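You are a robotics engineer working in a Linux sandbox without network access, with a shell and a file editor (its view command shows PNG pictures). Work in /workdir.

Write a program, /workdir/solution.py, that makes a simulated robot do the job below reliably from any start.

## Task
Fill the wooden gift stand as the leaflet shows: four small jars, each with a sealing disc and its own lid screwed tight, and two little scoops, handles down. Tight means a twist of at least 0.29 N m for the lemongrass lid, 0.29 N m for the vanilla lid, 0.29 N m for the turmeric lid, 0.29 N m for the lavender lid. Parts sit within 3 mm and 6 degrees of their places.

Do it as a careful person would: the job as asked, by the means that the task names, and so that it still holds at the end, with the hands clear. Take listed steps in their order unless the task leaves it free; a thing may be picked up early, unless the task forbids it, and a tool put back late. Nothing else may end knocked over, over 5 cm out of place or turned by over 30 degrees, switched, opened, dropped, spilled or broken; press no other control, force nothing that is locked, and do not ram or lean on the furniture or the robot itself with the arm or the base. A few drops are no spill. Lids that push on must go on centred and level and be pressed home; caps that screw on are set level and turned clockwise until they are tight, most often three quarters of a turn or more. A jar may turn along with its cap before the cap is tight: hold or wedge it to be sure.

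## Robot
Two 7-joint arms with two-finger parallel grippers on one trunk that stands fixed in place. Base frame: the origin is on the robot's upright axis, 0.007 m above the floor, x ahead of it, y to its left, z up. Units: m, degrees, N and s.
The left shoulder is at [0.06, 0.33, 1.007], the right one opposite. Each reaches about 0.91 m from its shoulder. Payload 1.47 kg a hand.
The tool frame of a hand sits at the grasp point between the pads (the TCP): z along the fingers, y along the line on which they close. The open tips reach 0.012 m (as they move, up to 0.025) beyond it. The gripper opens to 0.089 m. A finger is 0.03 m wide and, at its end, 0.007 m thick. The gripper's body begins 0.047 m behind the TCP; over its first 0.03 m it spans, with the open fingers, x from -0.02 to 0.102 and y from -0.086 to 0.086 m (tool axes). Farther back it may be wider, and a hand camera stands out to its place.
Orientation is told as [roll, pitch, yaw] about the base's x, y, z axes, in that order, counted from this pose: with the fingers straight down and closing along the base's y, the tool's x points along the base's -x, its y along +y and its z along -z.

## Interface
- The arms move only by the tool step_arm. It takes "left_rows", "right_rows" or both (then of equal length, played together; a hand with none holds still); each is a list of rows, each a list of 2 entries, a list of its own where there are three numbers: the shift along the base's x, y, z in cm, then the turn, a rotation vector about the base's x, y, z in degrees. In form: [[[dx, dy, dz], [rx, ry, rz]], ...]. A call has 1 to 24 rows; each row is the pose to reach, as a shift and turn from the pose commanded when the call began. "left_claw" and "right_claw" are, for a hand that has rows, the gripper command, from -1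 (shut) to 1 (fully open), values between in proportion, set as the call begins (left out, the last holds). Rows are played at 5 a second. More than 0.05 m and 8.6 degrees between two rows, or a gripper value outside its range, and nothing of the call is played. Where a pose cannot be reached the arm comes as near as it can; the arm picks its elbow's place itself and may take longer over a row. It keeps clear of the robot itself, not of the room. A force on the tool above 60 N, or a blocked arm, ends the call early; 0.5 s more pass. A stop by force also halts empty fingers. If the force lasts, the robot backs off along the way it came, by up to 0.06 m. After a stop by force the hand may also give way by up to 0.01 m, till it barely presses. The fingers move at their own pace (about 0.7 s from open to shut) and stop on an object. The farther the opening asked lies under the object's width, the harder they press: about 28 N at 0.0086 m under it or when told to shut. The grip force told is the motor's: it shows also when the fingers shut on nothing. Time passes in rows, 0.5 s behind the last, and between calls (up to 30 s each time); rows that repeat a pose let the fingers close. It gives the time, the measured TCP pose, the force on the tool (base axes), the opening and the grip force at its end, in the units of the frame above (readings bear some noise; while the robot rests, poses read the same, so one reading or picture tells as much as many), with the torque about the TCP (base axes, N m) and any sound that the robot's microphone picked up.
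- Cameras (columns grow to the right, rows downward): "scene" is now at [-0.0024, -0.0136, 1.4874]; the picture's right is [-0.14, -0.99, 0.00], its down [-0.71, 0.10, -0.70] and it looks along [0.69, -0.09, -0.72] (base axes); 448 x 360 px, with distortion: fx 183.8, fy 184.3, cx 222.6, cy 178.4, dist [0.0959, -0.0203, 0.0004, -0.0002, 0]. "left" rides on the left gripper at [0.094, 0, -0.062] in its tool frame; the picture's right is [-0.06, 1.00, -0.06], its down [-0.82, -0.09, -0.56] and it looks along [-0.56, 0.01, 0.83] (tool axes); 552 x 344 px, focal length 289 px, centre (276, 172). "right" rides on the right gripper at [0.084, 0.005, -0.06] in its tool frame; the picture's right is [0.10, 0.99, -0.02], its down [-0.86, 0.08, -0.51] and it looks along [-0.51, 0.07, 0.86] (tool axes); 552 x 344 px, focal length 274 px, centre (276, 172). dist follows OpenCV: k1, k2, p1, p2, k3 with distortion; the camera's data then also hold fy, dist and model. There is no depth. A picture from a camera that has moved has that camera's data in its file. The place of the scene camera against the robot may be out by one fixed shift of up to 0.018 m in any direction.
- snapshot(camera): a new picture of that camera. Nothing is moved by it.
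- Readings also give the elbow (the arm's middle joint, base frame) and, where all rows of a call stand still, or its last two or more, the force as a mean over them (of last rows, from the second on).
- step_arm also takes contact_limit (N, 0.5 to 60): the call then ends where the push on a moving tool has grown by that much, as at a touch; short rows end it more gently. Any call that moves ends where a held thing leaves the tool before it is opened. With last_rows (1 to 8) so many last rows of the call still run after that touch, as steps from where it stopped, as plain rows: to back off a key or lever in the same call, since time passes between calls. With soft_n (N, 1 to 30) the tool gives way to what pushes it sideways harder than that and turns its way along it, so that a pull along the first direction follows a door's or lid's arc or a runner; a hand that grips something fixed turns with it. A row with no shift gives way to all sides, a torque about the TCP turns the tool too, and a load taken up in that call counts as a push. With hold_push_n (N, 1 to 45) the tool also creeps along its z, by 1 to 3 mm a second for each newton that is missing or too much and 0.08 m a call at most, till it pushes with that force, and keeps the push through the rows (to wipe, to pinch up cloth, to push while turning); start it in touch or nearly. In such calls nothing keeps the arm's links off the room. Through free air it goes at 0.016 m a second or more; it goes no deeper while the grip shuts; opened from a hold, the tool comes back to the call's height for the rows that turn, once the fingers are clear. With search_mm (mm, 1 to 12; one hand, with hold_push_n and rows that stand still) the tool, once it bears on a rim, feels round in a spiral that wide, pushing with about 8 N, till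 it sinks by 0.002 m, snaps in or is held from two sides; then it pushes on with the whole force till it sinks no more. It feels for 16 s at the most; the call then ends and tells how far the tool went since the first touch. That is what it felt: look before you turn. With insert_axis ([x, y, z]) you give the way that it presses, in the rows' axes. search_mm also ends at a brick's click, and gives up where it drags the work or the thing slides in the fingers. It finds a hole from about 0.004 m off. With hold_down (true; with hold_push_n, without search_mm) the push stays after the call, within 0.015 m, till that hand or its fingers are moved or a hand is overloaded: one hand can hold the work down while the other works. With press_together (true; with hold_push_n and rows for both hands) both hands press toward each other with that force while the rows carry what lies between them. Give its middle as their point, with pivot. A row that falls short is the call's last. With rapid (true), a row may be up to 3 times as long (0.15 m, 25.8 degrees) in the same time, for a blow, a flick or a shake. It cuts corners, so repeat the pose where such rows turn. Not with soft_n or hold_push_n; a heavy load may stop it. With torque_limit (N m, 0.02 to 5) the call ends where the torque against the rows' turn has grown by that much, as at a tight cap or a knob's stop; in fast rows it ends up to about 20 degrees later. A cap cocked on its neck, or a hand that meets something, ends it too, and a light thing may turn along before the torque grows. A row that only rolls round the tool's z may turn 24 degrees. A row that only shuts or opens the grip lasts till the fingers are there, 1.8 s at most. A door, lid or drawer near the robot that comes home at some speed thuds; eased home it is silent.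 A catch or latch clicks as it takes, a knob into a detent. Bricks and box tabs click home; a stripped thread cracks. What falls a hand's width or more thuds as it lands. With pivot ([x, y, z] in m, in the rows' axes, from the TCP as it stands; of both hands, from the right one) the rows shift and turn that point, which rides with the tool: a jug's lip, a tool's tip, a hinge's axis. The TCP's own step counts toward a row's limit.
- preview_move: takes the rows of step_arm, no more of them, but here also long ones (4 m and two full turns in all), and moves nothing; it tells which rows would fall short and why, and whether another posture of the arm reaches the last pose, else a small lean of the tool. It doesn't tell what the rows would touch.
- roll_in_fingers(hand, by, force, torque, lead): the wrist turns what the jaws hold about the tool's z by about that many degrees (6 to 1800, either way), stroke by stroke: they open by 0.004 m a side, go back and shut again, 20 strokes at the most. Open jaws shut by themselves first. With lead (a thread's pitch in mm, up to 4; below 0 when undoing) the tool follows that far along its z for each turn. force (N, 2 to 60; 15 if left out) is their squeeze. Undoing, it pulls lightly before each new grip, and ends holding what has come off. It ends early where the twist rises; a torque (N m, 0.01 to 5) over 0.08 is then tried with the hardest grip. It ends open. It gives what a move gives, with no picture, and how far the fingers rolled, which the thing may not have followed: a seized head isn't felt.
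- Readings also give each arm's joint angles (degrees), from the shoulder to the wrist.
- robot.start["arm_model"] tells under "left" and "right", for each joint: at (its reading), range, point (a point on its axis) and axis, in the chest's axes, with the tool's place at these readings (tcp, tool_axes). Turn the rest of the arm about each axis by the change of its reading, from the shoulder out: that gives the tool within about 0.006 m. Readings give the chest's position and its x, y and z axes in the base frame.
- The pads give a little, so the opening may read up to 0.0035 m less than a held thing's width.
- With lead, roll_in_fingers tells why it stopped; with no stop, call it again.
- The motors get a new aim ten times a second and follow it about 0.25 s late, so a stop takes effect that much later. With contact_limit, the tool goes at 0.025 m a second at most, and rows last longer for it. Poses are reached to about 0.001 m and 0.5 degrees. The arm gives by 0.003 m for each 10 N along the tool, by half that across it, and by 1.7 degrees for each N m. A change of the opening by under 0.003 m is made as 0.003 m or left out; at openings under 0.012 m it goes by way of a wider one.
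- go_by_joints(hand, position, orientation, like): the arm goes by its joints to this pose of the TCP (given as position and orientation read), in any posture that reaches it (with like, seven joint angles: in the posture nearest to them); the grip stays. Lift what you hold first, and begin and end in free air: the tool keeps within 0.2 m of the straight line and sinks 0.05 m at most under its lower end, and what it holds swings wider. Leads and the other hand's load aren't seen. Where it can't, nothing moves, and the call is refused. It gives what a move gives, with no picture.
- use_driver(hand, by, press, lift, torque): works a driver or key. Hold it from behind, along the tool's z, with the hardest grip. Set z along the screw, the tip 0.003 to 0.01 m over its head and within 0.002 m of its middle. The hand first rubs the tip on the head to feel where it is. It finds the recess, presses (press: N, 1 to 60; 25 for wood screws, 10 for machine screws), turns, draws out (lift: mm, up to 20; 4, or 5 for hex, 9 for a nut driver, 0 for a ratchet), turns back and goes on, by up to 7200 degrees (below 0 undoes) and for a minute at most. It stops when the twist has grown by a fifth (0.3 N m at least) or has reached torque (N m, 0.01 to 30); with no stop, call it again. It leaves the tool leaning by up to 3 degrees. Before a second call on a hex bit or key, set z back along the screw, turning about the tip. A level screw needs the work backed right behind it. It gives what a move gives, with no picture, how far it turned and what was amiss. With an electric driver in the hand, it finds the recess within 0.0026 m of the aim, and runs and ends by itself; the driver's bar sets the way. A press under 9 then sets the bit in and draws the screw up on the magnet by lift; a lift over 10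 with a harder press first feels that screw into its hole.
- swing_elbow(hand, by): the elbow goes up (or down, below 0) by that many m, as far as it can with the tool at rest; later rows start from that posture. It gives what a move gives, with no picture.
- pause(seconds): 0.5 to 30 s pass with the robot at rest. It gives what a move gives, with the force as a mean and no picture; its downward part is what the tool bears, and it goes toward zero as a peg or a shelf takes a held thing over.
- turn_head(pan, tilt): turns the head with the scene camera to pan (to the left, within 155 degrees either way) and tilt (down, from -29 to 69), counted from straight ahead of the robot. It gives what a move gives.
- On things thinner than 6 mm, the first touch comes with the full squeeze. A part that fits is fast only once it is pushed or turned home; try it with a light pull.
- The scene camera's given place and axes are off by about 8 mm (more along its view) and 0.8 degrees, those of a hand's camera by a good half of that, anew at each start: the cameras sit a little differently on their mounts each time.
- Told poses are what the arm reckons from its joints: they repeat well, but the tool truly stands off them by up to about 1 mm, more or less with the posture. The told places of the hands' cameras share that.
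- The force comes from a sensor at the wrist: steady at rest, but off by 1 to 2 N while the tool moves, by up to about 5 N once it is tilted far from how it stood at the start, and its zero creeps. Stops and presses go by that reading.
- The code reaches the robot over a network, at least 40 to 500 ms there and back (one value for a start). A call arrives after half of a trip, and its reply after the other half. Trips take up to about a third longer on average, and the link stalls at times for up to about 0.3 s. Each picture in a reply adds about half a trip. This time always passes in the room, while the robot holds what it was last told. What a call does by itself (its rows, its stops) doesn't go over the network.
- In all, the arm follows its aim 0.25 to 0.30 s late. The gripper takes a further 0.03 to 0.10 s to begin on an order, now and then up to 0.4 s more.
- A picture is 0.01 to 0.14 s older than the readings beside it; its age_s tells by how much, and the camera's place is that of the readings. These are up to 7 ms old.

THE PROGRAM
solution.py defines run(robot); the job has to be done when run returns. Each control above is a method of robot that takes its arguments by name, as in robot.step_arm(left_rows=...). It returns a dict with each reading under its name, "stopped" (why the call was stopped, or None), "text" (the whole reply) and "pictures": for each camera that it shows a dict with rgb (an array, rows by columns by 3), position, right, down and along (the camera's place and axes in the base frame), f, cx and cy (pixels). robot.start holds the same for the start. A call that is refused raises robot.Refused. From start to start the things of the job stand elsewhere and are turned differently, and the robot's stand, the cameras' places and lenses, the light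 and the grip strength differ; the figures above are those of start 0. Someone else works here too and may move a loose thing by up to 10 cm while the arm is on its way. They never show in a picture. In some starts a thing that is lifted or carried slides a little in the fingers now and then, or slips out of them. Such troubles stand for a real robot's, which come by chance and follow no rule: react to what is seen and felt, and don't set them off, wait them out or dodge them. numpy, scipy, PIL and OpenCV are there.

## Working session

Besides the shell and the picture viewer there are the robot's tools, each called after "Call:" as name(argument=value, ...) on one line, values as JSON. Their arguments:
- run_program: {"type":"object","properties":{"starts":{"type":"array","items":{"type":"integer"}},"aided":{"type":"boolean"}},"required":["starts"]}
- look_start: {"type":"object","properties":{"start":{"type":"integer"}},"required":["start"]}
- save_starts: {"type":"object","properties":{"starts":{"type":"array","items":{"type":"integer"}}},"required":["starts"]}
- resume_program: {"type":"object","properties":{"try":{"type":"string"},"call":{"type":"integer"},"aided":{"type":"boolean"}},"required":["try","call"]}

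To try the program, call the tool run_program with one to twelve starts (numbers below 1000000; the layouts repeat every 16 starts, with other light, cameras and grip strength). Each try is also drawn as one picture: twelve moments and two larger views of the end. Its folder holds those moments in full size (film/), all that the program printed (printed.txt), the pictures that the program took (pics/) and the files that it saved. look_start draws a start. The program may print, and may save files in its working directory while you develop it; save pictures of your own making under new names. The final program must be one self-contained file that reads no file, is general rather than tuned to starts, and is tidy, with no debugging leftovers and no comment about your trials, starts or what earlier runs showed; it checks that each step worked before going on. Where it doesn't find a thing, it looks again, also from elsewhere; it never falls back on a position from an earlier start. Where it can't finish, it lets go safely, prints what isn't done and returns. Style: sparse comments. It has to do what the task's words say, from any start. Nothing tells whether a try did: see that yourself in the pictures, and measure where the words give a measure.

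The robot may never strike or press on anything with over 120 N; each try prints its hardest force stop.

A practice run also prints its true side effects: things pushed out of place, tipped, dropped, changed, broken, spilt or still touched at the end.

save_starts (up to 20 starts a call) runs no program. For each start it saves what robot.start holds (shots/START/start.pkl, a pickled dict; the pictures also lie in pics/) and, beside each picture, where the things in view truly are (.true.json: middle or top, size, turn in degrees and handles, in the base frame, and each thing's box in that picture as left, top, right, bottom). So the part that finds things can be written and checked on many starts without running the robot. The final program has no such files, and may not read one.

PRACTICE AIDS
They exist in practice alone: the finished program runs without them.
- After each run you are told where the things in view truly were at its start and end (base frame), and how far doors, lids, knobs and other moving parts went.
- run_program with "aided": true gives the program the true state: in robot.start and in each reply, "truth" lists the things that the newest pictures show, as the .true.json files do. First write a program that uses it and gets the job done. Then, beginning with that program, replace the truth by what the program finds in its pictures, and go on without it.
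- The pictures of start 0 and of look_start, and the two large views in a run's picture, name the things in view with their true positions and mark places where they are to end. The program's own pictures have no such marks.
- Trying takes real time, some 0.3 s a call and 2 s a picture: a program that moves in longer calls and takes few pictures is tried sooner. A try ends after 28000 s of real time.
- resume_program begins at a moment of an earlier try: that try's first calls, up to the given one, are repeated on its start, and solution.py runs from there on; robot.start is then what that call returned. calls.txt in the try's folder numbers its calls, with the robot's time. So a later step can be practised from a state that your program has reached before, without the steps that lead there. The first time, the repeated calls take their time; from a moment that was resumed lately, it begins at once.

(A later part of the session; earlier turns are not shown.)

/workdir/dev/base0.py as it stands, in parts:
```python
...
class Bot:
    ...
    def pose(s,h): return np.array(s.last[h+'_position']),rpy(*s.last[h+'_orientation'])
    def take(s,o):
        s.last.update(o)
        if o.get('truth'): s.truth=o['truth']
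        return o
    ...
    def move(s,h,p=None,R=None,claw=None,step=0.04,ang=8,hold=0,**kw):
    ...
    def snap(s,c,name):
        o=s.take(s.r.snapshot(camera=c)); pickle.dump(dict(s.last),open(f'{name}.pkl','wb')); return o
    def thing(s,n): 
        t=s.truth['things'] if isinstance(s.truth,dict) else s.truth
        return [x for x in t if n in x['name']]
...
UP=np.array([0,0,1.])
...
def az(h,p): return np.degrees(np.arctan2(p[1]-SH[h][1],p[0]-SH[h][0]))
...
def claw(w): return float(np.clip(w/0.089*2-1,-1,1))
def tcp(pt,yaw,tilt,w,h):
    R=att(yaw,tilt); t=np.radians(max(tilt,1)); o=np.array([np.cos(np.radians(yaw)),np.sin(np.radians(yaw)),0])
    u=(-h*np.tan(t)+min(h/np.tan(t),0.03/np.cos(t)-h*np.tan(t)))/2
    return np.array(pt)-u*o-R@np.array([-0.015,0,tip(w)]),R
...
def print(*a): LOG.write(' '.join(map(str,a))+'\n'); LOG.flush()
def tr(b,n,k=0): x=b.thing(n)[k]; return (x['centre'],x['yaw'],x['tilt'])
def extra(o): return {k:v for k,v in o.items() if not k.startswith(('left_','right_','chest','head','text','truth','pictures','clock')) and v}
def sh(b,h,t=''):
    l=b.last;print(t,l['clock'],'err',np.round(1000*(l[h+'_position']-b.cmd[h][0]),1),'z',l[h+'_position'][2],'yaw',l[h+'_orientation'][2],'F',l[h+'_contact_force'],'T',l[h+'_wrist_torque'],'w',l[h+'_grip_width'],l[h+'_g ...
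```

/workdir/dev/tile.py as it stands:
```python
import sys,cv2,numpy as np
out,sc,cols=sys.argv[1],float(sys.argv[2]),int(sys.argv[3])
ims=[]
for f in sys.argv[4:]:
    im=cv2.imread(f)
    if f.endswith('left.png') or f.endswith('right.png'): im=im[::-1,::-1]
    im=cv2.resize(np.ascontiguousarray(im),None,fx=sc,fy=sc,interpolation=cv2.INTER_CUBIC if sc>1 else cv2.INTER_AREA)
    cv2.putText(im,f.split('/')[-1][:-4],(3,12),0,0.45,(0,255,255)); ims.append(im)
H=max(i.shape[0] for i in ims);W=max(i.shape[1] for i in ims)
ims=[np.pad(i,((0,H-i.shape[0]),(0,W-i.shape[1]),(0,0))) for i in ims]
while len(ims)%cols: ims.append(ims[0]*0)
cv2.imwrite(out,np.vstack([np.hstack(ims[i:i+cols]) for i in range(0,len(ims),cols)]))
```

```bash
cd /workdir; R=$(ls -d runs/* | tail -1); cut -c1-110 $R/log.txt | grep -v 'force on the tool'; tail -1 $R/calls.txt
```

```text
===== (0.049,) 0.005 20 0.008 ([0.529, -0.284, 0.905], -179.0, 0)
grip [-0.2 -0.4  1.1] F 1.6 w 0.05 2.7 ([0.529, -0.285, 0.905], -180.0, 0) [0.9, 0.91]
lift [-0.7  0.4  8.2] F 0.7 w 0.0491 0.8 ([0.528, -0.284, 0.912], -180.0, 0) [0.906, 0.917]
carried [-0.4  0.  39.9] F -0.3 w 0.0491 1.3 ([0.529, -0.284, 0.943], -180.0, 0) [0.938, 0.949]
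down [-0.1 -0.5  1.2] F 1.5 w 0.05 2.6 ([0.529, -0.285, 0.905], -180.0, 0) [0.9, 0.91]
open [-0.6  0.3 40.7] F 0.1 w 0.058 0.1 ([0.529, -0.285, 0.905], -180.0, 0) [0.9, 0.91]
===== (0.0475,) 0.005 20 0.008 ([0.529, -0.352, 0.905], -179.0, 0)
STOP stopped in row 3 (right hand): the held thing left the tool; the commanded pose is now the measured one
grip [0.4 0.1 3.3] F -1.0 w 0.0511 0.1 ([0.528, -0.352, 0.909], -179.0, 5) [0.902, 0.916]
lift [ 0.4 -0.   8.8] F 0.2 w 0.0488 1.6 ([0.527, -0.352, 0.908], -179.0, 3) [0.901, 0.914]
carried [ 0.7 -0.8 40.6] F 0.6 w 0.0475 0.1 ([0.533, -0.353, 0.905], 177.0, 0) [0.9, 0.91]
down [ 0.8 -0.5  6.6] F 1.4 w 0.0481 0.6 ([0.533, -0.354, 0.907], 177.0, 5) [0.9, 0.914]
open [-0.6 -0.  39.7] F 0.9 w 0.058 0.0 ([0.533, -0.353, 0.905], 177.0, 0) [0.9, 0.91]
===== (0.046,) 0.005 20 0.008 ([0.531, -0.42, 0.905], -179.0, 0)
grip [0.6 0.1 4.8] F 8.0 w 0.0461 9.7 ([0.531, -0.42, 0.907], 177.0, 0) [0.899, 0.915]
lift [-0.9  0.3  7.6] F 0.0 w 0.0472 1.5 ([0.527, -0.419, 0.909], 176.0, 1) [0.902, 0.916]
STOP stopped in row 2 (right hand): the held thing left the tool; the commanded pose is now the measured one
carried [-0.2  0.  40.1] F 1.0 w 0.0455 0.1 ([0.532, -0.379, 0.906], 78.0, 177) [0.9, 0.912]
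down [0.1 0.2 8.7] F 1.6 w 0.0455 0.1 ([0.534, -0.379, 0.905], 77.0, 180) [0.9, 0.91]
open [ 0.1 -0.3 40.4] F 0.7 w 0.0576 0.1 ([0.534, -0.379, 0.905], 77.0, 180) [0.9, 0.91]
===== (0.046,) 0.03 20 0.008 ([0.532, -0.488, 0.905], -179.0, 0)
grip [ 0.4 -0.9  3.8] F 5.0 w 0.0481 6.6 ([0.532, -0.489, 0.906], -177.0, 0) [0.9, 0.913]
lift [-0.6 -0.9 30.3] F 0.4 w 0.0436 4.4 ([0.531, -0.489, 0.93], -175.0, 1) [0.921, 0.939]
STOP stopped in row 3 (right hand): the held thing left the tool; the commanded pose is now the measured one
carried [-0.6 -0.3 40.3] F 0.5 w 0.0461 0.0 ([0.54, -0.498, 0.925], 117.0, 60) [0.901, 0.949]
down [ 0.1 -0.2  4.9] F 0.8 w 0.0461 0.2 ([0.55, -0.482, 0.915], 134.0, 26) [0.9, 0.93]
open [-0.6 -0.2 40. ] F 0.6 w 0.058 0.1 ([0.549, -0.484, 0.912], 132.0, 18) [0.9, 0.924]
===== (0.044,) 0.005 20 0.008 ([0.524, -0.246, 0.905], 168.0, 19)
STOP stopped in row 1 (right hand): the held thing left the tool; the commanded pose is now the measured one
grip [-0.1 -0.3  2.1] F 0.4 w 0.0436 0.0 ([0.525, -0.242, 0.904], 168.0, 17) [0.892, 0.916]
lift [ 0.  -0.2  8.2] F 0.3 w 0.0436 0.0 ([0.525, -0.242, 0.904], 167.0, 16) [0.892, 0.915]
carried [ 0.  -0.1 40. ] F 0.7 w 0.0436 0.2 ([0.525, -0.242, 0.904], 167.0, 16) [0.892, 0.915]
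down [-0.1  0.1 -0.3] F 0.5 w 0.0436 0.0 ([0.524, -0.241, 0.908], 171.0, 29) [0.893, 0.924]
open [-0.1 -0.  40.2] F 0.5 w 0.0576 0.0 ([0.527, -0.242, 0.904], 167.0, 16) [0.892, 0.915]
===== (0.0485, 0.045) 0.005 20 0.008 ([0.552, -0.337, 0.905], -145.0, 0)
grip [ 2.1 -0.   7.7] F 12.1 w 0.0508 4.9 ([0.553, -0.335, 0.906], -144.0, 1) [0.9, 0.911]
lift [-0.1  0.2  8.6] F 2.3 w 0.0491 0.8 ([0.552, -0.336, 0.906], -142.0, 2) [0.9, 0.911]
more [-0.3  0.2  9.1] F 2.2 w 0.0452 0.1 ([0.553, -0.337, 0.905], -141.0, 0) [0.9, 0.91]
carried [ 0.5 -0.2 40. ] F 0.4 w 0.0452 0.2 ([0.553, -0.337, 0.905], -141.0, 0) [0.9, 0.91]
down [ 0.6 -0.2  9.1] F 1.1 w 0.0452 0.4 ([0.553, -0.337, 0.905], -141.0, 0) [0.9, 0.91]
open [-1.1 -0.1 40. ] F 0.4 w 0.058 0.1 ([0.553, -0.337, 0.905], -141.0, 0) [0.9, 0.91]
===== (0.0485, 0.042) 0.005 20 0.008 ([0.533, -0.384, 0.905], 76.0, 180)
grip [-0.1 -0.   2.6] F 6.3 w 0.0488 0.3 ([0.534, -0.382, 0.905], 73.0, 180) [0.9, 0.91]
lift [-1.1  0.3  7.7] F 1.1 w 0.0484 0.1 ([0.534, -0.382, 0.905], 73.0, 180) [0.9, 0.91]
more [-1.1  0.5  7.8] F 1.0 w 0.0425 0.0 ([0.534, -0.382, 0.905], 73.0, 180) [0.9, 0.91]
carried [-1.2 -0.2 40.2] F 0.5 w 0.0425 0.2 ([0.534, -0.382, 0.905], 73.0, 180) [0.9, 0.91]
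down [-0.5  0.2  6.2] F 0.7 w 0.0425 0.0 ([0.534, -0.381, 0.905], 74.0, 180) [0.9, 0.91]
open [-0.2 -0.  40.8] F 0.9 w 0.0583 0.0 ([0.534, -0.381, 0.905], 74.0, 180) [0.9, 0.91]
===== (0.0485, 0.045) 0.005 33 0.008 ([0.55, -0.484, 0.912], 132.0, 17)
STOP stopped in row 3 (right hand): the held thing left the tool; the commanded pose is now the measured one
grip [-0.3  0.   1.4] F 1.4 w 0.0491 2.4 ([0.55, -0.484, 0.906], 134.0, 0) [0.9, 0.912]
lift [-0.1 -0.3  8.3] F 0.8 w 0.0488 1.8 ([0.55, -0.484, 0.912], 134.0, 1) [0.906, 0.918]
STOP stopped in row 3 (right hand): the held thing left the tool; the commanded pose is now the measured one
more [ 0.6 -0.6  8.9] F 2.1 w 0.0455 0.3 ([0.544, -0.484, 0.906], 144.0, 3) [0.9, 0.912]
carried [ 0.1  0.3 39.8] F 0.9 w 0.0452 0.0 ([0.543, -0.484, 0.905], 144.0, 0) [0.9, 0.91]
down [ 0.9 -0.2  8.8] F 1.5 w 0.0452 0.6 ([0.544, -0.485, 0.906], 144.0, 2) [0.9, 0.912]
open [-1.2 -0.1 40. ] F 0.6 w 0.0583 0.1 ([0.543, -0.485, 0.905], 143.0, 0) [0.9, 0.91]
===== (0.0485, 0.045) 0.005 20 0.004 ([0.529, -0.24, 0.904], 171.0, 16)
grip [-0.6  0.4 -0.2] F 0.9 w 0.0484 0.0 ([0.529, -0.239, 0.903], 171.0, 15) [0.892, 0.914]
lift [-0.8  0.5  8.1] F 0.7 w 0.0484 0.1 ([0.529, -0.239, 0.903], 171.0, 15) [0.892, 0.914]
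more [-0.8  0.5  8. ] F 0.9 w 0.0452 0.0 ([0.529, -0.238, 0.903], 171.0, 14) [0.892, 0.914]
carried [-0.7  0.2 40.1] F 0.6 w 0.0452 0.0 ([0.529, -0.238, 0.903], 171.0, 14) [0.892, 0.914]
down [-0.3  0.6  0.8] F 0.7 w 0.0452 0.0 ([0.529, -0.237, 0.904], 173.0, 17) [0.892, 0.916]
open [-0.6 -0.7 40. ] F 0.9 w 0.0583 0.1 ([0.529, -0.238, 0.903], 172.0, 14) [0.892, 0.914]
===== (0.0485, 0.045) 0.005 5 0.008 ([0.557, -0.335, 0.905], -139.0, 0)
grip [ 1.  -0.8  7.5] F 12.8 w 0.05 4.6 ([0.557, -0.335, 0.906], -139.0, 1) [0.9, 0.911]
lift [-0.3 -0.3  8.5] F 2.4 w 0.0488 0.4 ([0.556, -0.336, 0.906], -139.0, 2) [0.9, 0.912]
more [-0.4 -0.4  9. ] F 2.3 w 0.0448 0.5 ([0.557, -0.336, 0.905], -140.0, 0) [0.9, 0.91]
carried [-0.4 -0.5 40.3] F 0.9 w 0.0448 0.2 ([0.557, -0.336, 0.905], -140.0, 0) [0.9, 0.91]
down [-0.1 -0.6  9.1] F 1.5 w 0.0448 0.1 ([0.557, -0.336, 0.905], -140.0, 0) [0.9, 0.91]
open [-1.2  0.3 39.5] F 0.6 w 0.0576 0.0 ([0.557, -0.336, 0.905], -140.0, 0) [0.9, 0.91]
134 213.7 s step_arm
```

```bash
cd /workdir; cat dev/base0.py > solution.py; cat >> solution.py <<'E'
def run(robot):
    b=Bot(robot)
    h='right'
    for k,yaw in enumerate([91,68,46,23]):
        k%=4; d=np.array(tr(b,'disc',k)[0]); d[2]=0.9004
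        if k==0: k=1; d=np.array(tr(b,'disc',k)[0]); d[2]=0.9004
        elif k==1: k=2; d=np.array(tr(b,'disc',k)[0]); d[2]=0.9004
        elif k==2: k=0; d=np.array(tr(b,'disc',k)[0]); d[2]=0.9004
        p,R=tcp(d+.001*UP,yaw,0,.05,.008)
        b.move(h,p+.04*UP,R,claw=claw(.058),hold=1);b.move(h,p,R,hold=1)
        print('=====',yaw,tr(b,'disc',k))
        def rep(t): l=b.last; print(t,np.round(1000*(l[h+'_position']-p),1),'F',l[h+'_contact_force'][2],'w',l[h+'_grip_width'],l[h+'_gripper_force'],tr(b,'disc',k),b.thing('disc')[k]['foot_top_z'])
        for w in (.049,.046):
            b.move(h,claw=claw(w),hold=2); rep('grip')
            b.move(h,p+.01*UP,step=.005); rep('lift')
            for i in range(2): b.take(robot.pause(seconds=1)); rep('wait')
            b.move(h,p,R,step=.004,contact_limit=2.5); rep('down')
        b.snap(h,'a')
        b.move(h,claw=claw(.058),hold=2); b.move(h,p+.04*UP); rep('open')
E
```

```text
(no output)
```

Call:
resume_program(try="004_start0", call=29, aided=true)

```text
start 0: the program ran to its end; ended at 146 s after 60 calls; force stops 0; side effects: none; picture: runs/007_start0/film.png
truly, at the start (base frame, m): gift stand middle [0.559, -0.079, 0.902], turned -101.0 degrees; small lemongrass jar middle [0.653, 0.252, 0.924], turned 29.0 degrees; sealing disc middle [0.529, -0.284, 0.905], turned -179.0 degrees; small vanilla jar middle [0.597, 0.147, 0.924], turned -115.0 degrees; sealing disc middle [0.529, -0.352, 0.905], turned -179.0 degrees; small turmeric jar middle [0.522, 0.179, 0.924], turned -84.0 degrees; sealing disc middle [0.53, -0.42, 0.905], turned -179.0 degrees; small lavender jar middle [0.53, 0.281, 0.924], turned 40.0 degrees; sealing disc middle [0.531, -0.489, 0.905], turned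 -179.0 degrees; little wooden scoop middle [0.497, 0.116, 0.936], turned -65.0 degrees; little wooden scoop middle [0.653, 0.08, 0.928], turned -167.0 degrees; lemongrass lid middle [0.622, -0.344, 0.907], turned 14.0 degrees; vanilla lid middle [0.633, -0.416, 0.907], turned 44.0 degrees; turmeric lid middle [0.596, -0.497, 0.907], turned 14.0 degrees; lavender lid middle [0.595, -0.279, 0.907], turned -58.0 degrees; jar board middle [0.556, 0.188, 0.901], turned -103.0 degrees
truly, at the end (base frame, m): gift stand middle [0.561, -0.082, 0.902], turned -103.0 degrees; small lemongrass jar middle [0.653, 0.252, 0.924], turned 29.0 degrees; sealing disc middle [0.528, -0.285, 0.905], turned -166.0 degrees; small vanilla jar middle [0.597, 0.147, 0.924], turned -115.0 degrees; sealing disc middle [0.531, -0.354, 0.905], turned -179.0 degrees; small turmeric jar middle [0.522, 0.179, 0.924], turned -84.0 degrees; sealing disc middle [0.529, -0.422, 0.905], turned 176.0 degrees; small lavender jar middle [0.509, -0.113, 0.922], turned -19.0 degrees; sealing disc middle [0.53, -0.491, 0.905], turned -179.0 degrees; little wooden scoop middle [0.497, 0.116, 0.936], turned -65.0 degrees; little wooden scoop middle [0.653, 0.08, 0.928], turned -167.0 degrees; lemongrass lid middle [0.623, -0.344, 0.907], turned 14.0 degrees; vanilla lid middle [0.634, -0.415, 0.907], turned 45.0 degrees; turmeric lid middle [0.598, -0.497, 0.907], turned 14.0 degrees; lavender lid middle [0.596, -0.279, 0.907], turned -58.0 degrees; lid board middle [0.572, -0.386, 0.897], turned -89.0 degrees
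```

```bash
cd /workdir; R=$(ls -d runs/* | tail -1); cut -c1-110 $R/log.txt | grep -v 'force on the tool'; tail -1 $R/calls.txt
```

```text
===== 91 ([0.529, -0.352, 0.905], -179.0, 0)
grip [-0.7 -0.5  1. ] F 1.7 w 0.05 2.4 ([0.529, -0.352, 0.905], -179.0, 0) [0.9, 0.91]
lift [-0.4  0.5 11. ] F 0.6 w 0.0497 1.9 ([0.529, -0.351, 0.915], -179.0, 0) [0.909, 0.92]
wait [-0.3  0.4 11. ] F 0.6 w 0.0497 2.1 ([0.529, -0.351, 0.915], -179.0, 0) [0.909, 0.92]
wait [-0.3  0.4 11. ] F 0.3 w 0.0497 2.2 ([0.529, -0.351, 0.915], -179.0, 0) [0.909, 0.92]
down [ 0.2 -0.4  0.7] F 1.7 w 0.05 2.5 ([0.529, -0.352, 0.905], -179.0, 0) [0.9, 0.91]
STOP stopped in row 3 (right hand): the held thing left the tool; the commanded pose is now the measured one
grip [ 1.6 -0.2  8.3] F 9.6 w 0.0432 17.0 ([0.531, -0.352, 0.907], -179.0, 0) [0.898, 0.917]
lift [ 0.2 -0.   6.1] F 4.5 w 0.0464 8.1 ([0.53, -0.351, 0.907], -179.0, 0) [0.899, 0.915]
wait [0.2 0.1 6.1] F 4.2 w 0.0464 7.3 ([0.53, -0.351, 0.907], -179.0, 0) [0.899, 0.915]
wait [0.2 0.1 6.1] F 4.5 w 0.0464 7.8 ([0.529, -0.351, 0.907], -179.0, 0) [0.899, 0.915]
down [-0.3  0.3  5.9] F 2.4 w 0.0468 6.3 ([0.529, -0.352, 0.907], -179.0, 0) [0.899, 0.914]
open [-1.1 -0.7 39.6] F 0.5 w 0.058 0.1 ([0.53, -0.354, 0.905], -179.0, 0) [0.9, 0.91]
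===== 68 ([0.53, -0.42, 0.905], -179.0, 0)
grip [-1.2 -0.7 -0.6] F 1.2 w 0.05 1.9 ([0.529, -0.42, 0.905], -179.0, 0) [0.9, 0.91]
lift [-1.2 -0.3  9.2] F 0.4 w 0.0497 1.9 ([0.529, -0.419, 0.915], -179.0, 0) [0.91, 0.92]
wait [-1.2 -0.4  9. ] F 0.4 w 0.0497 0.8 ([0.529, -0.419, 0.914], -179.0, 0) [0.909, 0.92]
wait [-1.2 -0.4  9. ] F 0.4 w 0.0497 1.5 ([0.529, -0.419, 0.914], -179.0, 0) [0.909, 0.92]
down [-0.7 -0.4 -0.2] F 0.9 w 0.0497 1.5 ([0.53, -0.419, 0.905], -179.0, 0) [0.9, 0.91]
grip [ 0.8 -0.6  6.7] F 12.7 w 0.0436 19.4 ([0.531, -0.42, 0.908], -175.0, 0) [0.898, 0.917]
lift [-0.9 -0.4  9. ] F 1.0 w 0.0439 5.6 ([0.529, -0.42, 0.908], -176.0, 3) [0.898, 0.919]
wait [-0.9 -0.4  9. ] F 1.1 w 0.0439 6.0 ([0.529, -0.42, 0.908], -176.0, 3) [0.898, 0.919]
wait [-0.9 -0.4  9.1] F 1.2 w 0.0439 5.6 ([0.529, -0.42, 0.908], -176.0, 3) [0.898, 0.919]
down [-0.7 -0.5  8.7] F 1.6 w 0.0439 6.2 ([0.529, -0.42, 0.908], -176.0, 2) [0.898, 0.918]
open [-1.   0.7 40. ] F 0.5 w 0.058 0.0 ([0.529, -0.422, 0.905], 176.0, 0) [0.9, 0.91]
===== 46 ([0.529, -0.284, 0.905], -179.0, 0)
grip [0.1 0.  0.1] F 1.3 w 0.0497 1.4 ([0.529, -0.284, 0.905], -179.0, 0) [0.9, 0.91]
lift [-0.6  0.1  9.9] F 0.8 w 0.0491 1.0 ([0.529, -0.284, 0.915], -179.0, 0) [0.91, 0.92]
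wait [-0.5  0.   9.7] F 0.6 w 0.0491 0.6 ([0.529, -0.284, 0.915], -179.0, 0) [0.91, 0.919]
wait [-0.5  0.   9.8] F 0.9 w 0.0491 1.1 ([0.529, -0.284, 0.915], -179.0, 0) [0.91, 0.919]
down [0.2 0.2 0.1] F 0.9 w 0.0497 1.7 ([0.529, -0.284, 0.905], -179.0, 0) [0.9, 0.91]
STOP stopped in row 3 (right hand): the held thing left the tool; the commanded pose is now the measured one
grip [1.4 0.6 5.7] F 2.3 w 0.0452 3.2 ([0.53, -0.284, 0.908], -178.0, 0) [0.899, 0.917]
lift [-1.1 -0.3  7. ] F 0.2 w 0.0452 5.9 ([0.528, -0.285, 0.908], -177.0, 0) [0.899, 0.917]
wait [-1.1 -0.3  7.2] F 0.1 w 0.0452 5.4 ([0.528, -0.285, 0.908], -177.0, 0) [0.9, 0.917]
wait [-1.1 -0.3  7.2] F 0.4 w 0.0452 5.9 ([0.528, -0.285, 0.908], -177.0, 0) [0.9, 0.917]
down [-0.7 -0.2  6.6] F 0.6 w 0.0452 5.5 ([0.528, -0.285, 0.908], -177.0, 0) [0.899, 0.917]
open [-0.4  0.2 41. ] F 0.8 w 0.058 0.1 ([0.528, -0.285, 0.905], -167.0, 0) [0.9, 0.91]
===== 23 ([0.532, -0.489, 0.905], -179.0, 0)
grip [-0.2 -0.6  0.2] F 1.2 w 0.05 2.0 ([0.533, -0.489, 0.905], -179.0, 0) [0.9, 0.91]
lift [-0.4 -0.6  9.8] F 0.2 w 0.0497 1.1 ([0.532, -0.489, 0.914], -180.0, 1) [0.909, 0.92]
wait [-0.4 -0.6  9.9] F 0.4 w 0.0497 1.3 ([0.532, -0.49, 0.914], -180.0, 1) [0.909, 0.92]
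wait [-0.4 -0.6  9.9] F 0.4 w 0.0497 1.2 ([0.532, -0.49, 0.914], -180.0, 1) [0.909, 0.92]
down [-0.3 -0.4  0.6] F 1.6 w 0.0497 2.3 ([0.532, -0.489, 0.905], -180.0, 0) [0.9, 0.91]
grip [ 0.1 -0.5  1.1] F 6.0 w 0.0491 16.3 ([0.533, -0.489, 0.906], 178.0, 0) [0.9, 0.911]
lift [-0.3 -0.4 11.2] F 3.1 w 0.0445 5.8 ([0.531, -0.49, 0.908], 173.0, 0) [0.898, 0.917]
wait [-0.4 -0.4 11.2] F 3.3 w 0.0445 5.7 ([0.531, -0.49, 0.908], 173.0, 0) [0.898, 0.917]
wait [-0.4 -0.4 11.2] F 3.1 w 0.0445 5.9 ([0.531, -0.49, 0.908], 173.0, 0) [0.898, 0.917]
down [-0.6 -0.5 11.3] F 2.3 w 0.0448 6.0 ([0.53, -0.49, 0.908], 173.0, 0) [0.898, 0.917]
open [ 0.6  0.7 39.1] F 0.5 w 0.0576 0.1 ([0.53, -0.491, 0.905], -179.0, 0) [0.9, 0.91]
89 146.2 s step_arm
```

```bash
cd /workdir; cat dev/base0.py > solution.py; cat >> solution.py <<'E'
def run(robot):
    b=Bot(robot)
    h='right'; d=np.array(tr(b,'disc')[0]); d[2]=0.9004+0.0012
    p,R=tcp(d,az(h,d),20,.05,.008)
    b.move(h,p,R,claw=claw(.058),hold=1)
    b.move(h,claw=claw(.049),hold=2); sh(b,h,'grip'); print(tr(b,'disc'))
    b.move(h,p+.05*UP,step=.01); sh(b,h,'lift'); print(tr(b,'disc'));b.snap(h,'d1')
    top=np.array([0.5093,-0.1132,0.9445])
    p,R=tcp(top+(.0012-.008)*UP,az(h,top),20,.05,.008)
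    b.move(h,p+.018*UP,R,step=.02,hold=1); print(tr(b,'disc'))
    o=b.move(h,p-.003*UP,R,step=.002,contact_limit=2.5); sh(b,h,'down'); print(tr(b,'disc'),p)
    b.move(h,claw=claw(.06),hold=3); sh(b,h,'open'); b.move(h,p+.05*UP); b.snap(h,'d2'); print(b.thing('disc')[0],b.thing('lavender jar'))
    d=np.array(tr(b,'lavender lid')[0]); d[2]=0.9004+0.0015
    p,R=tcp(d,az(h,d)-20,20,.057,.009)
    b.move(h,p+.06*UP,R,claw=claw(.066)); b.move(h,p,R,hold=1)
    b.move(h,claw=-1,hold=4); sh(b,h,'grip'); print(tr(b,'lavender lid'))
    b.move(h,p+.06*UP); sh(b,h,'lift'); print(tr(b,'lavender lid'))
    p,R=tcp(top+(.0015-.008)*UP,az(h,top)+50,20,.057,.009)
    b.move(h,p+.02*UP,R,hold=1)
    o=b.move(h,p-.004*UP,R,step=.002,contact_limit=4); sh(b,h,'down'); print(b.thing('lavender lid'),p)
    b.snap(h,'d3')
    def rep(t,o): sh(b,h,t); print('    ',tr(b,'lavender lid'),tr(b,'lavender jar'),tr(b,'stand')[1],o['stopped'] or '',{k:v for k,v in extra(o).items() if 'allow' not in k and 'stopped' not in k})
    for stroke in range(5):
        for k in range(3):
            p,R=b.pose(h); piv=top-p
            o=b.take(robot.step_arm(right_rows=[[[0,0,0],[0,0,-5*i]] for i in range(1,7)],pivot=list(map(float,piv)),hold_push_n=10,insert_axis=[0,0,-1],torque_limit=0.35)); b.cmd[h]=b.pose(h); rep('turn',o)
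            if o['stopped']: return
        b.move(h,claw=claw(.066),hold=2); b.cmd[h]=b.pose(h); sh(b,h,'open')
        c=np.array(tr(b,'lavender lid')[0]); top[:2]=c[:2]
        p,R=b.pose(h)
        o=b.take(robot.step_arm(right_rows=[[[0,0,0],[0,0,7.5*i]] for i in range(1,13)],pivot=list(map(float,top-p)))); b.cmd[h]=b.pose(h)
        p,R=tcp(c-.007*UP,az(h,top)+50,20,.057,.009); b.move(h,p,R,hold=1)
        b.move(h,claw=-1,hold=3); sh(b,h,'regrip')
E
```

```text
(no output)
```

Call:
resume_program(try="004_start0", call=29, aided=true)

```text
start 0: the program ran to its end; ended at 153 s after 51 calls; force stops 0; side effects: batch lid lavender is still touched; picture: runs/008_start0/film.png
truly, at the start (base frame, m): gift stand middle [0.559, -0.079, 0.902], turned -101.0 degrees; small lemongrass jar middle [0.653, 0.252, 0.924], turned 29.0 degrees; sealing disc middle [0.529, -0.284, 0.905], turned -179.0 degrees; small vanilla jar middle [0.597, 0.147, 0.924], turned -115.0 degrees; sealing disc middle [0.529, -0.352, 0.905], turned -179.0 degrees; small turmeric jar middle [0.522, 0.179, 0.924], turned -84.0 degrees; sealing disc middle [0.53, -0.42, 0.905], turned -179.0 degrees; small lavender jar middle [0.53, 0.281, 0.924], turned 40.0 degrees; sealing disc middle [0.531, -0.489, 0.905], turned -179.0 degrees; little wooden scoop middle [0.497, 0.116, 0.936], turned -65.0 degrees; little wooden scoop middle [0.653, 0.08, 0.928], turned -167.0 degrees; lemongrass lid middle [0.622, -0.344, 0.907], turned 14.0 degrees; vanilla lid middle [0.633, -0.416, 0.907], turned 44.0 degrees; turmeric lid middle [0.596, -0.497, 0.907], turned 14.0 degrees; lavender lid middle [0.595, -0.279, 0.907], turned -58.0 degrees; jar board middle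 [0.556, 0.188, 0.901], turned -103.0 degrees
truly, at the end (base frame, m): gift stand middle [0.568, -0.081, 0.902], turned -103.0 degrees; small lemongrass jar middle [0.653, 0.252, 0.924], turned 29.0 degrees; small vanilla jar middle [0.597, 0.147, 0.924], turned -115.0 degrees; sealing disc middle [0.529, -0.352, 0.905], turned -179.0 degrees; small turmeric jar middle [0.522, 0.179, 0.924], turned -84.0 degrees; sealing disc middle [0.53, -0.42, 0.905], turned -179.0 degrees; small lavender jar middle [0.517, -0.112, 0.922], turned -103.0 degrees; sealing disc middle [0.531, -0.489, 0.905], turned -179.0 degrees; little wooden scoop middle [0.497, 0.116, 0.936], turned -65.0 degrees; little wooden scoop middle [0.653, 0.08, 0.928], turned -167.0 degrees; lemongrass lid middle [0.622, -0.344, 0.907], turned 14.0 degrees; vanilla lid middle [0.633, -0.416, 0.907], turned 44.0 degrees; turmeric lid middle [0.596, -0.497, 0.907], turned 14.0 degrees; lavender lid middle [0.517, -0.112, 0.942], turned -57.0 degrees; lid board middle [0.571, -0.386, 0.897], turned -89.0 degrees; jar board middle [0.556, 0.188, 0.901], turned -103.0 degrees
```

```bash
cd /workdir; R=$(ls -d runs/* | tail -1); cut -c1-330 $R/log.txt | grep -v 'force on the tool' | sed 's/err \[0. 0. 0.\]//'; tail -1 $R/calls.txt; grep snap $R/calls.txt | tail -3;  python3 dev/tile.py tmp/t.png 1 3 $(ls $R/pics/*.png | grep -v 000_)
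```

```text
grip 65.6 err [-0.5  0.3  0.9] z 0.9288 yaw -174.2 F [-0.6, 0.0, 1.7] T [-0.03, -0.1, -0.02] w 0.05 1.9
([0.529, -0.284, 0.905], -179.0, 0)
lift 67.5 err [-0.2  0.2  0.7] z 0.9786 yaw -174.2 F [-0.4, 0.3, 0.1] T [-0.04, -0.05, -0.03] w 0.0491 1.2
([0.529, -0.284, 0.954], -179.0, 0)
([0.509, -0.113, 0.958], -159.0, 0)
down 72.4  z 0.972 yaw -154.2 F [-0.4, 0.3, 0.7] T [-0.07, -0.03, -0.03] w 0.0491 0.7
([0.509, -0.114, 0.949], -160.0, 3) [ 0.50645339 -0.11457357  0.96404642]
open 74.0 err [0.1 0.  0.2] z 0.9722 yaw -154.2 F [-0.6, 0.4, 0.5] T [-0.07, -0.06, -0.04] w 0.0605 0.0
{'name': 'sealing disc', 'centre': [0.509, -0.113, 0.941], 'size': [0.05, 0.05, 0.009], 'yaw': -161.0, 'tilt': 0, 'foot_top_z': [0.937, 0.946]} [{'name': 'small lavender jar', 'centre': [0.509, -0.113, 0.922], 'size': [0.054, 0.054, 0.046], 'yaw': -19.0, 'tilt': 0, 'foot_top_z': [0.899, 0.945]}]
grip 80.3 err [0.1 0.1 0.3] z 0.9274 yaw 165.6 F [-0.3, 0.2, 0.2] T [-0.04, -0.03, -0.01] w 0.0569 27.5
([0.596, -0.279, 0.907], -58.0, 0)
lift 81.3 err [-0.5 -0.4  0.2] z 0.9873 yaw 165.7 F [-0.3, 0.0, 0.2] T [-0.01, -0.03, -0.01] w 0.0569 28.0
([0.595, -0.28, 0.967], -58.0, 0)
down 87.5  z 0.9673 yaw -104.0 F [-0.4, 0.2, 1.1] T [-0.08, 0.02, -0.02] w 0.0569 28.1
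[{'name': 'lavender lid', 'centre': [0.509, -0.113, 0.947], 'size': [0.057, 0.057, 0.013], 'yaw': 32.0, 'tilt': 0, 'foot_top_z': [0.94, 0.953]}] [ 0.50832984 -0.11702242  0.96322323]
turn 89.5  z 0.9669 yaw -133.9 F [-1.6, -2.5, 8.5] T [-0.05, 0.04, 0.01] w 0.0569 27.9
     ([0.511, -0.113, 0.946], 2.0, 0) ([0.511, -0.113, 0.922], -21.0, 0) -103.0  {}
turn 91.3  z 0.9665 yaw -164.0 F [-1.7, -1.0, 9.8] T [-0.06, -0.01, 0.0] w 0.0569 27.9
     ([0.511, -0.113, 0.946], -28.0, 0) ([0.511, -0.113, 0.922], -21.0, 0) -103.0  {}
turn 93.2  z 0.966 yaw 166.0 F [-1.1, -0.5, 9.9] T [-0.21, 0.01, 0.0] w 0.0569 27.7
     ([0.511, -0.113, 0.946], -58.0, 0) ([0.511, -0.113, 0.922], -22.0, 0) -103.0  {}
open 95.0  z 0.9661 yaw 166.0 F [-0.1, 0.3, 0.3] T [-0.04, -0.01, -0.02] w 0.0655 0.1
regrip 100.7 err [ 0.3 -0.2 -0.6] z 0.9636 yaw -104.3 F [-0.5, 0.2, 0.5] T [-0.06, -0.07, -0.04] w 0.0563 27.5
turn 102.5  z 0.9631 yaw -134.4 F [-1.6, -1.7, 8.9] T [-0.16, 0.21, -0.01] w 0.0563 28.1
     ([0.512, -0.113, 0.945], -88.0, 0) ([0.512, -0.113, 0.922], -23.0, 0) -103.0  {}
turn 104.4  z 0.9629 yaw -164.1 F [-1.0, -0.6, 9.2] T [-0.12, 0.06, 0.0] w 0.0563 27.5
     ([0.512, -0.113, 0.945], -118.0, 0) ([0.512, -0.113, 0.922], -23.0, 0) -103.0  {}
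turn 106.2  z 0.9622 yaw 165.7 F [-1.2, -1.6, 10.2] T [-0.16, 0.0, 0.02] w 0.0563 27.7
     ([0.512, -0.113, 0.945], -148.0, 0) ([0.512, -0.113, 0.922], -23.0, 0) -103.0  {}
open 108.0  z 0.9623 yaw 165.8 F [-0.3, -0.2, 0.4] T [0.03, -0.02, 0.01] w 0.0655 0.2
regrip 113.8 err [-0.4 -0.3 -0.2] z 0.963 yaw -104.6 F [-0.5, 0.1, 0.4] T [-0.04, -0.04, -0.02] w 0.0569 27.9
turn 115.7  z 0.9626 yaw -134.4 F [-2.1, -2.1, 9.5] T [-0.11, 0.14, 0.01] w 0.0569 27.4
     ([0.513, -0.113, 0.944], -178.0, 0) ([0.513, -0.113, 0.922], -24.0, 0) -103.0  {}
turn 117.5  z 0.9622 yaw -164.4 F [-1.8, -1.9, 9.7] T [-0.23, 0.05, 0.0] w 0.0569 28.0
     ([0.513, -0.113, 0.944], 152.0, 0) ([0.513, -0.113, 0.922], -24.0, 0) -103.0  {}
turn 119.3  z 0.9619 yaw 165.5 F [-0.6, -0.9, 9.9] T [-0.2, 0.07, 0.01] w 0.0569 28.0
     ([0.513, -0.113, 0.944], 122.0, 0) ([0.513, -0.113, 0.922], -24.0, 0) -103.0  {}
open 121.2  z 0.9619 yaw 165.5 F [0.2, 0.1, 0.5] T [-0.01, 0.04, -0.01] w 0.0655 0.0
regrip 126.9 err [-0.1  0.3 -0.6] z 0.9616 yaw -104.3 F [-0.3, 0.4, 0.4] T [-0.08, -0.02, -0.03] w 0.0563 27.5
turn 128.7  z 0.9614 yaw -134.2 F [-1.4, 0.0, 10.1] T [-0.03, 0.26, 0.02] w 0.0563 28.1
     ([0.514, -0.113, 0.943], 92.0, 0) ([0.514, -0.113, 0.922], -24.0, 0) -103.0  {}
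turn 130.5  z 0.961 yaw -164.4 F [-1.9, -1.2, 9.6] T [-0.09, 0.06, 0.01] w 0.0563 27.8
     ([0.514, -0.112, 0.943], 62.0, 0) ([0.514, -0.112, 0.922], -25.0, 0) -103.0  {}
turn 132.3  z 0.9605 yaw 165.9 F [-2.8, 0.2, 9.9] T [-0.2, 0.04, -0.01] w 0.0563 27.6
     ([0.514, -0.113, 0.943], 33.0, 0) ([0.514, -0.112, 0.922], -25.0, 0) -103.0  {}
open 134.2  z 0.9606 yaw 166.0 F [-0.3, 0.4, 0.9] T [-0.06, 0.01, -0.02] w 0.0655 0.1
regrip 139.9 err [ 0.6 -0.7  0.6] z 0.9618 yaw -104.5 F [-0.2, 0.0, 0.3] T [-0.03, -0.03, -0.01] w 0.0569 28.3
turn 141.8  z 0.9617 yaw -134.3 F [-3.0, -2.0, 10.1] T [-0.08, -0.01, 0.08] w 0.0569 28.2
     ([0.515, -0.112, 0.942], 3.0, 0) ([0.515, -0.112, 0.922], -44.0, 0) -103.0  {}
turn 143.6  z 0.9616 yaw -164.4 F [-0.4, -0.5, 10.2] T [-0.14, 0.04, 0.05] w 0.0569 27.9
     ([0.516, -0.112, 0.942], -27.0, 0) ([0.516, -0.112, 0.922], -74.0, 0) -103.0  {}
turn 145.4  z 0.9613 yaw 166.0 F [0.4, 0.6, 9.9] T [-0.2, -0.11, 0.07] w 0.0569 27.9
     ([0.517, -0.112, 0.942], -57.0, 0) ([0.517, -0.112, 0.922], -103.0, 0) -103.0  {}
open 147.3  z 0.9614 yaw 166.0 F [0.0, 0.2, 0.5] T [-0.03, 0.02, -0.01] w 0.0655 0.0
regrip 153.2 err [ 0.2 -0.2  0.1] z 0.9603 yaw -104.6 F [0.0, 0.1, 0.7] T [-0.06, 0.01, -0.01] w 0.0563 27.7
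80 153.2 s step_arm
33 67.5 s snapshot
38 75.3 s snapshot
45 87.6 s snapshot
```

View /workdir/tmp/t.png

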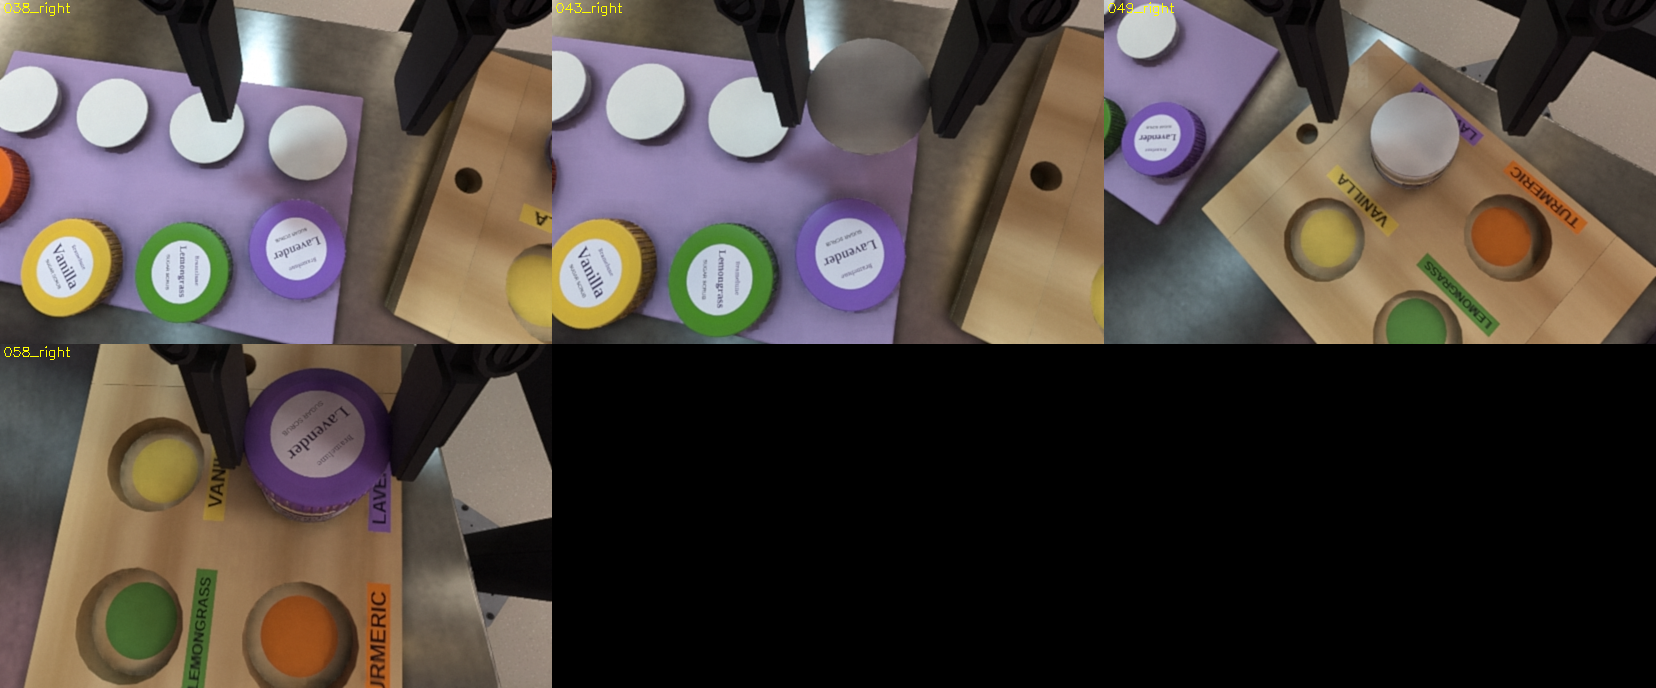

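```bash
cd /workdir; cat dev/base0.py > solution.py; cat >> solution.py <<'E'
def run(robot):
    b=Bot(robot); h='right'
    def rep(t,o):
        l=b.last; p=np.array(l[h+'_position']); c=np.array(tr(b,'lavender lid')[0]); F=np.array(l[h+'_contact_force']); T=np.array(l[h+'_wrist_torque'])+np.cross(p-c,F)
        print(t,l['clock'],p[2],l[h+'_orientation'],'F',F,'T',np.round(T,2),l[h+'_grip_width'],tr(b,'lavender lid'),tr(b,'lavender jar')[1:],tr(b,'stand'),(o['stopped'] or '')[:60])
    def rot(rv,piv,n,**kw):
        p,R=b.pose(h)
        o=b.take(robot.step_arm(right_rows=[[[0,0,0],list(map(float,np.array(rv)*i/n))] for i in range(1,n+1)],pivot=list(map(float,piv-p)),**kw)); b.cmd[h]=b.pose(h); return o
    c=lambda: np.array(tr(b,'lavender lid')[0])
    rep('zero',b.move(h,hold=2))
    o=rot([0,0,-10],c(),4,hold_push_n=10,insert_axis=[0,0,-1]); rep('push10',o)
    p,R=b.pose(h); y=R[:,1]; ax=np.cross(UP,y)
    piv=c()-.043*UP+.027*y
    for i in range(9):
        o=rot(ax*1.0,piv,2,hold_push_n=10,insert_axis=[0,0,-1]); rep(f'cock{i+1}',o)
        l=b.last; p=np.array(l[h+'_position']); T=np.array(l[h+'_wrist_torque'])+np.cross(p-piv,l[h+'_contact_force'])
        print('     M',round(-T@ax,2))
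        if -T@ax>.3: break
    a=Rot.from_rotvec(ax*(i+.5),degrees=True).apply(UP)
    for k in range(8):
        o=rot(-a*5,c(),2,hold_push_n=10,insert_axis=[0,0,-1]); rep('turn',o)
        if abs(b.last[h+'_wrist_torque'][2])>.36: break
    o=rot(-ax*(i+1),piv,4,hold_push_n=10,insert_axis=[0,0,-1]); rep('back',o)
    for N in (20,30,40,45):
        o=rot([0,0,0],c(),4,hold_push_n=N,insert_axis=[0,0,-1]); rep(f'push{N}',o)
        o=rot([0,0,-12],c(),4,hold_push_n=N,insert_axis=[0,0,-1]); rep(f'turn{N}',o)
E
```

```text
(no output)
```

Call:
resume_program(try="008_start0", call=80, aided=true)

```text
start 0: the program ran to its end; ended at 186 s after 28 calls; force stops 0; side effects: batch lid lavender is still touched; picture: runs/009_start0/film.png
truly, at the start (base frame, m): gift stand middle [0.559, -0.079, 0.902], turned -101.0 degrees; small lemongrass jar middle [0.653, 0.252, 0.924], turned 29.0 degrees; sealing disc middle [0.529, -0.284, 0.905], turned -179.0 degrees; small vanilla jar middle [0.597, 0.147, 0.924], turned -115.0 degrees; sealing disc middle [0.529, -0.352, 0.905], turned -179.0 degrees; small turmeric jar middle [0.522, 0.179, 0.924], turned -84.0 degrees; sealing disc middle [0.53, -0.42, 0.905], turned -179.0 degrees; small lavender jar middle [0.53, 0.281, 0.924], turned 40.0 degrees; sealing disc middle [0.531, -0.489, 0.905], turned -179.0 degrees; little wooden scoop middle [0.497, 0.116, 0.936], turned -65.0 degrees; little wooden scoop middle [0.653, 0.08, 0.928], turned -167.0 degrees; lemongrass lid middle [0.622, -0.344, 0.907], turned 14.0 degrees; vanilla lid middle [0.633, -0.416, 0.907], turned 44.0 degrees; turmeric lid middle [0.596, -0.497, 0.907], turned 14.0 degrees; lavender lid middle [0.595,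 -0.279, 0.907], turned -58.0 degrees; jar board middle [0.556, 0.188, 0.901], turned -103.0 degrees
truly, at the end (base frame, m): gift stand middle [0.575, -0.079, 0.902], turned -105.0 degrees; small lemongrass jar middle [0.653, 0.252, 0.924], turned 29.0 degrees; small vanilla jar middle [0.597, 0.147, 0.924], turned -115.0 degrees; sealing disc middle [0.529, -0.352, 0.905], turned -179.0 degrees; small turmeric jar middle [0.522, 0.179, 0.924], turned -84.0 degrees; sealing disc middle [0.53, -0.42, 0.905], turned -179.0 degrees; small lavender jar middle [0.523, -0.108, 0.922], turned 178.0 degrees; sealing disc middle [0.531, -0.489, 0.905], turned -179.0 degrees; little wooden scoop middle [0.497, 0.116, 0.936], turned -65.0 degrees; little wooden scoop middle [0.653, 0.08, 0.928], turned -167.0 degrees; lemongrass lid middle [0.622, -0.344, 0.907], turned 14.0 degrees; lavender lid middle [0.523, -0.108, 0.942], turned -146.0 degrees; lid board middle [0.571, -0.386, 0.897], turned -89.0 degrees; jar board middle [0.556, 0.188, 0.901], turned -103.0 degrees; tare key middle [0.841, 0.028, 0.957], slid to -0.0 (shut 0.0, open 0.002); mixing bowl middle [0.839, -0.224, 0.955], turned -61.0 degrees
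truly, parts that move: tare key slides from 0 (shut) to 2 (open) mm: -0 at the start, -0 to -0 on the way, -0 at the end
```

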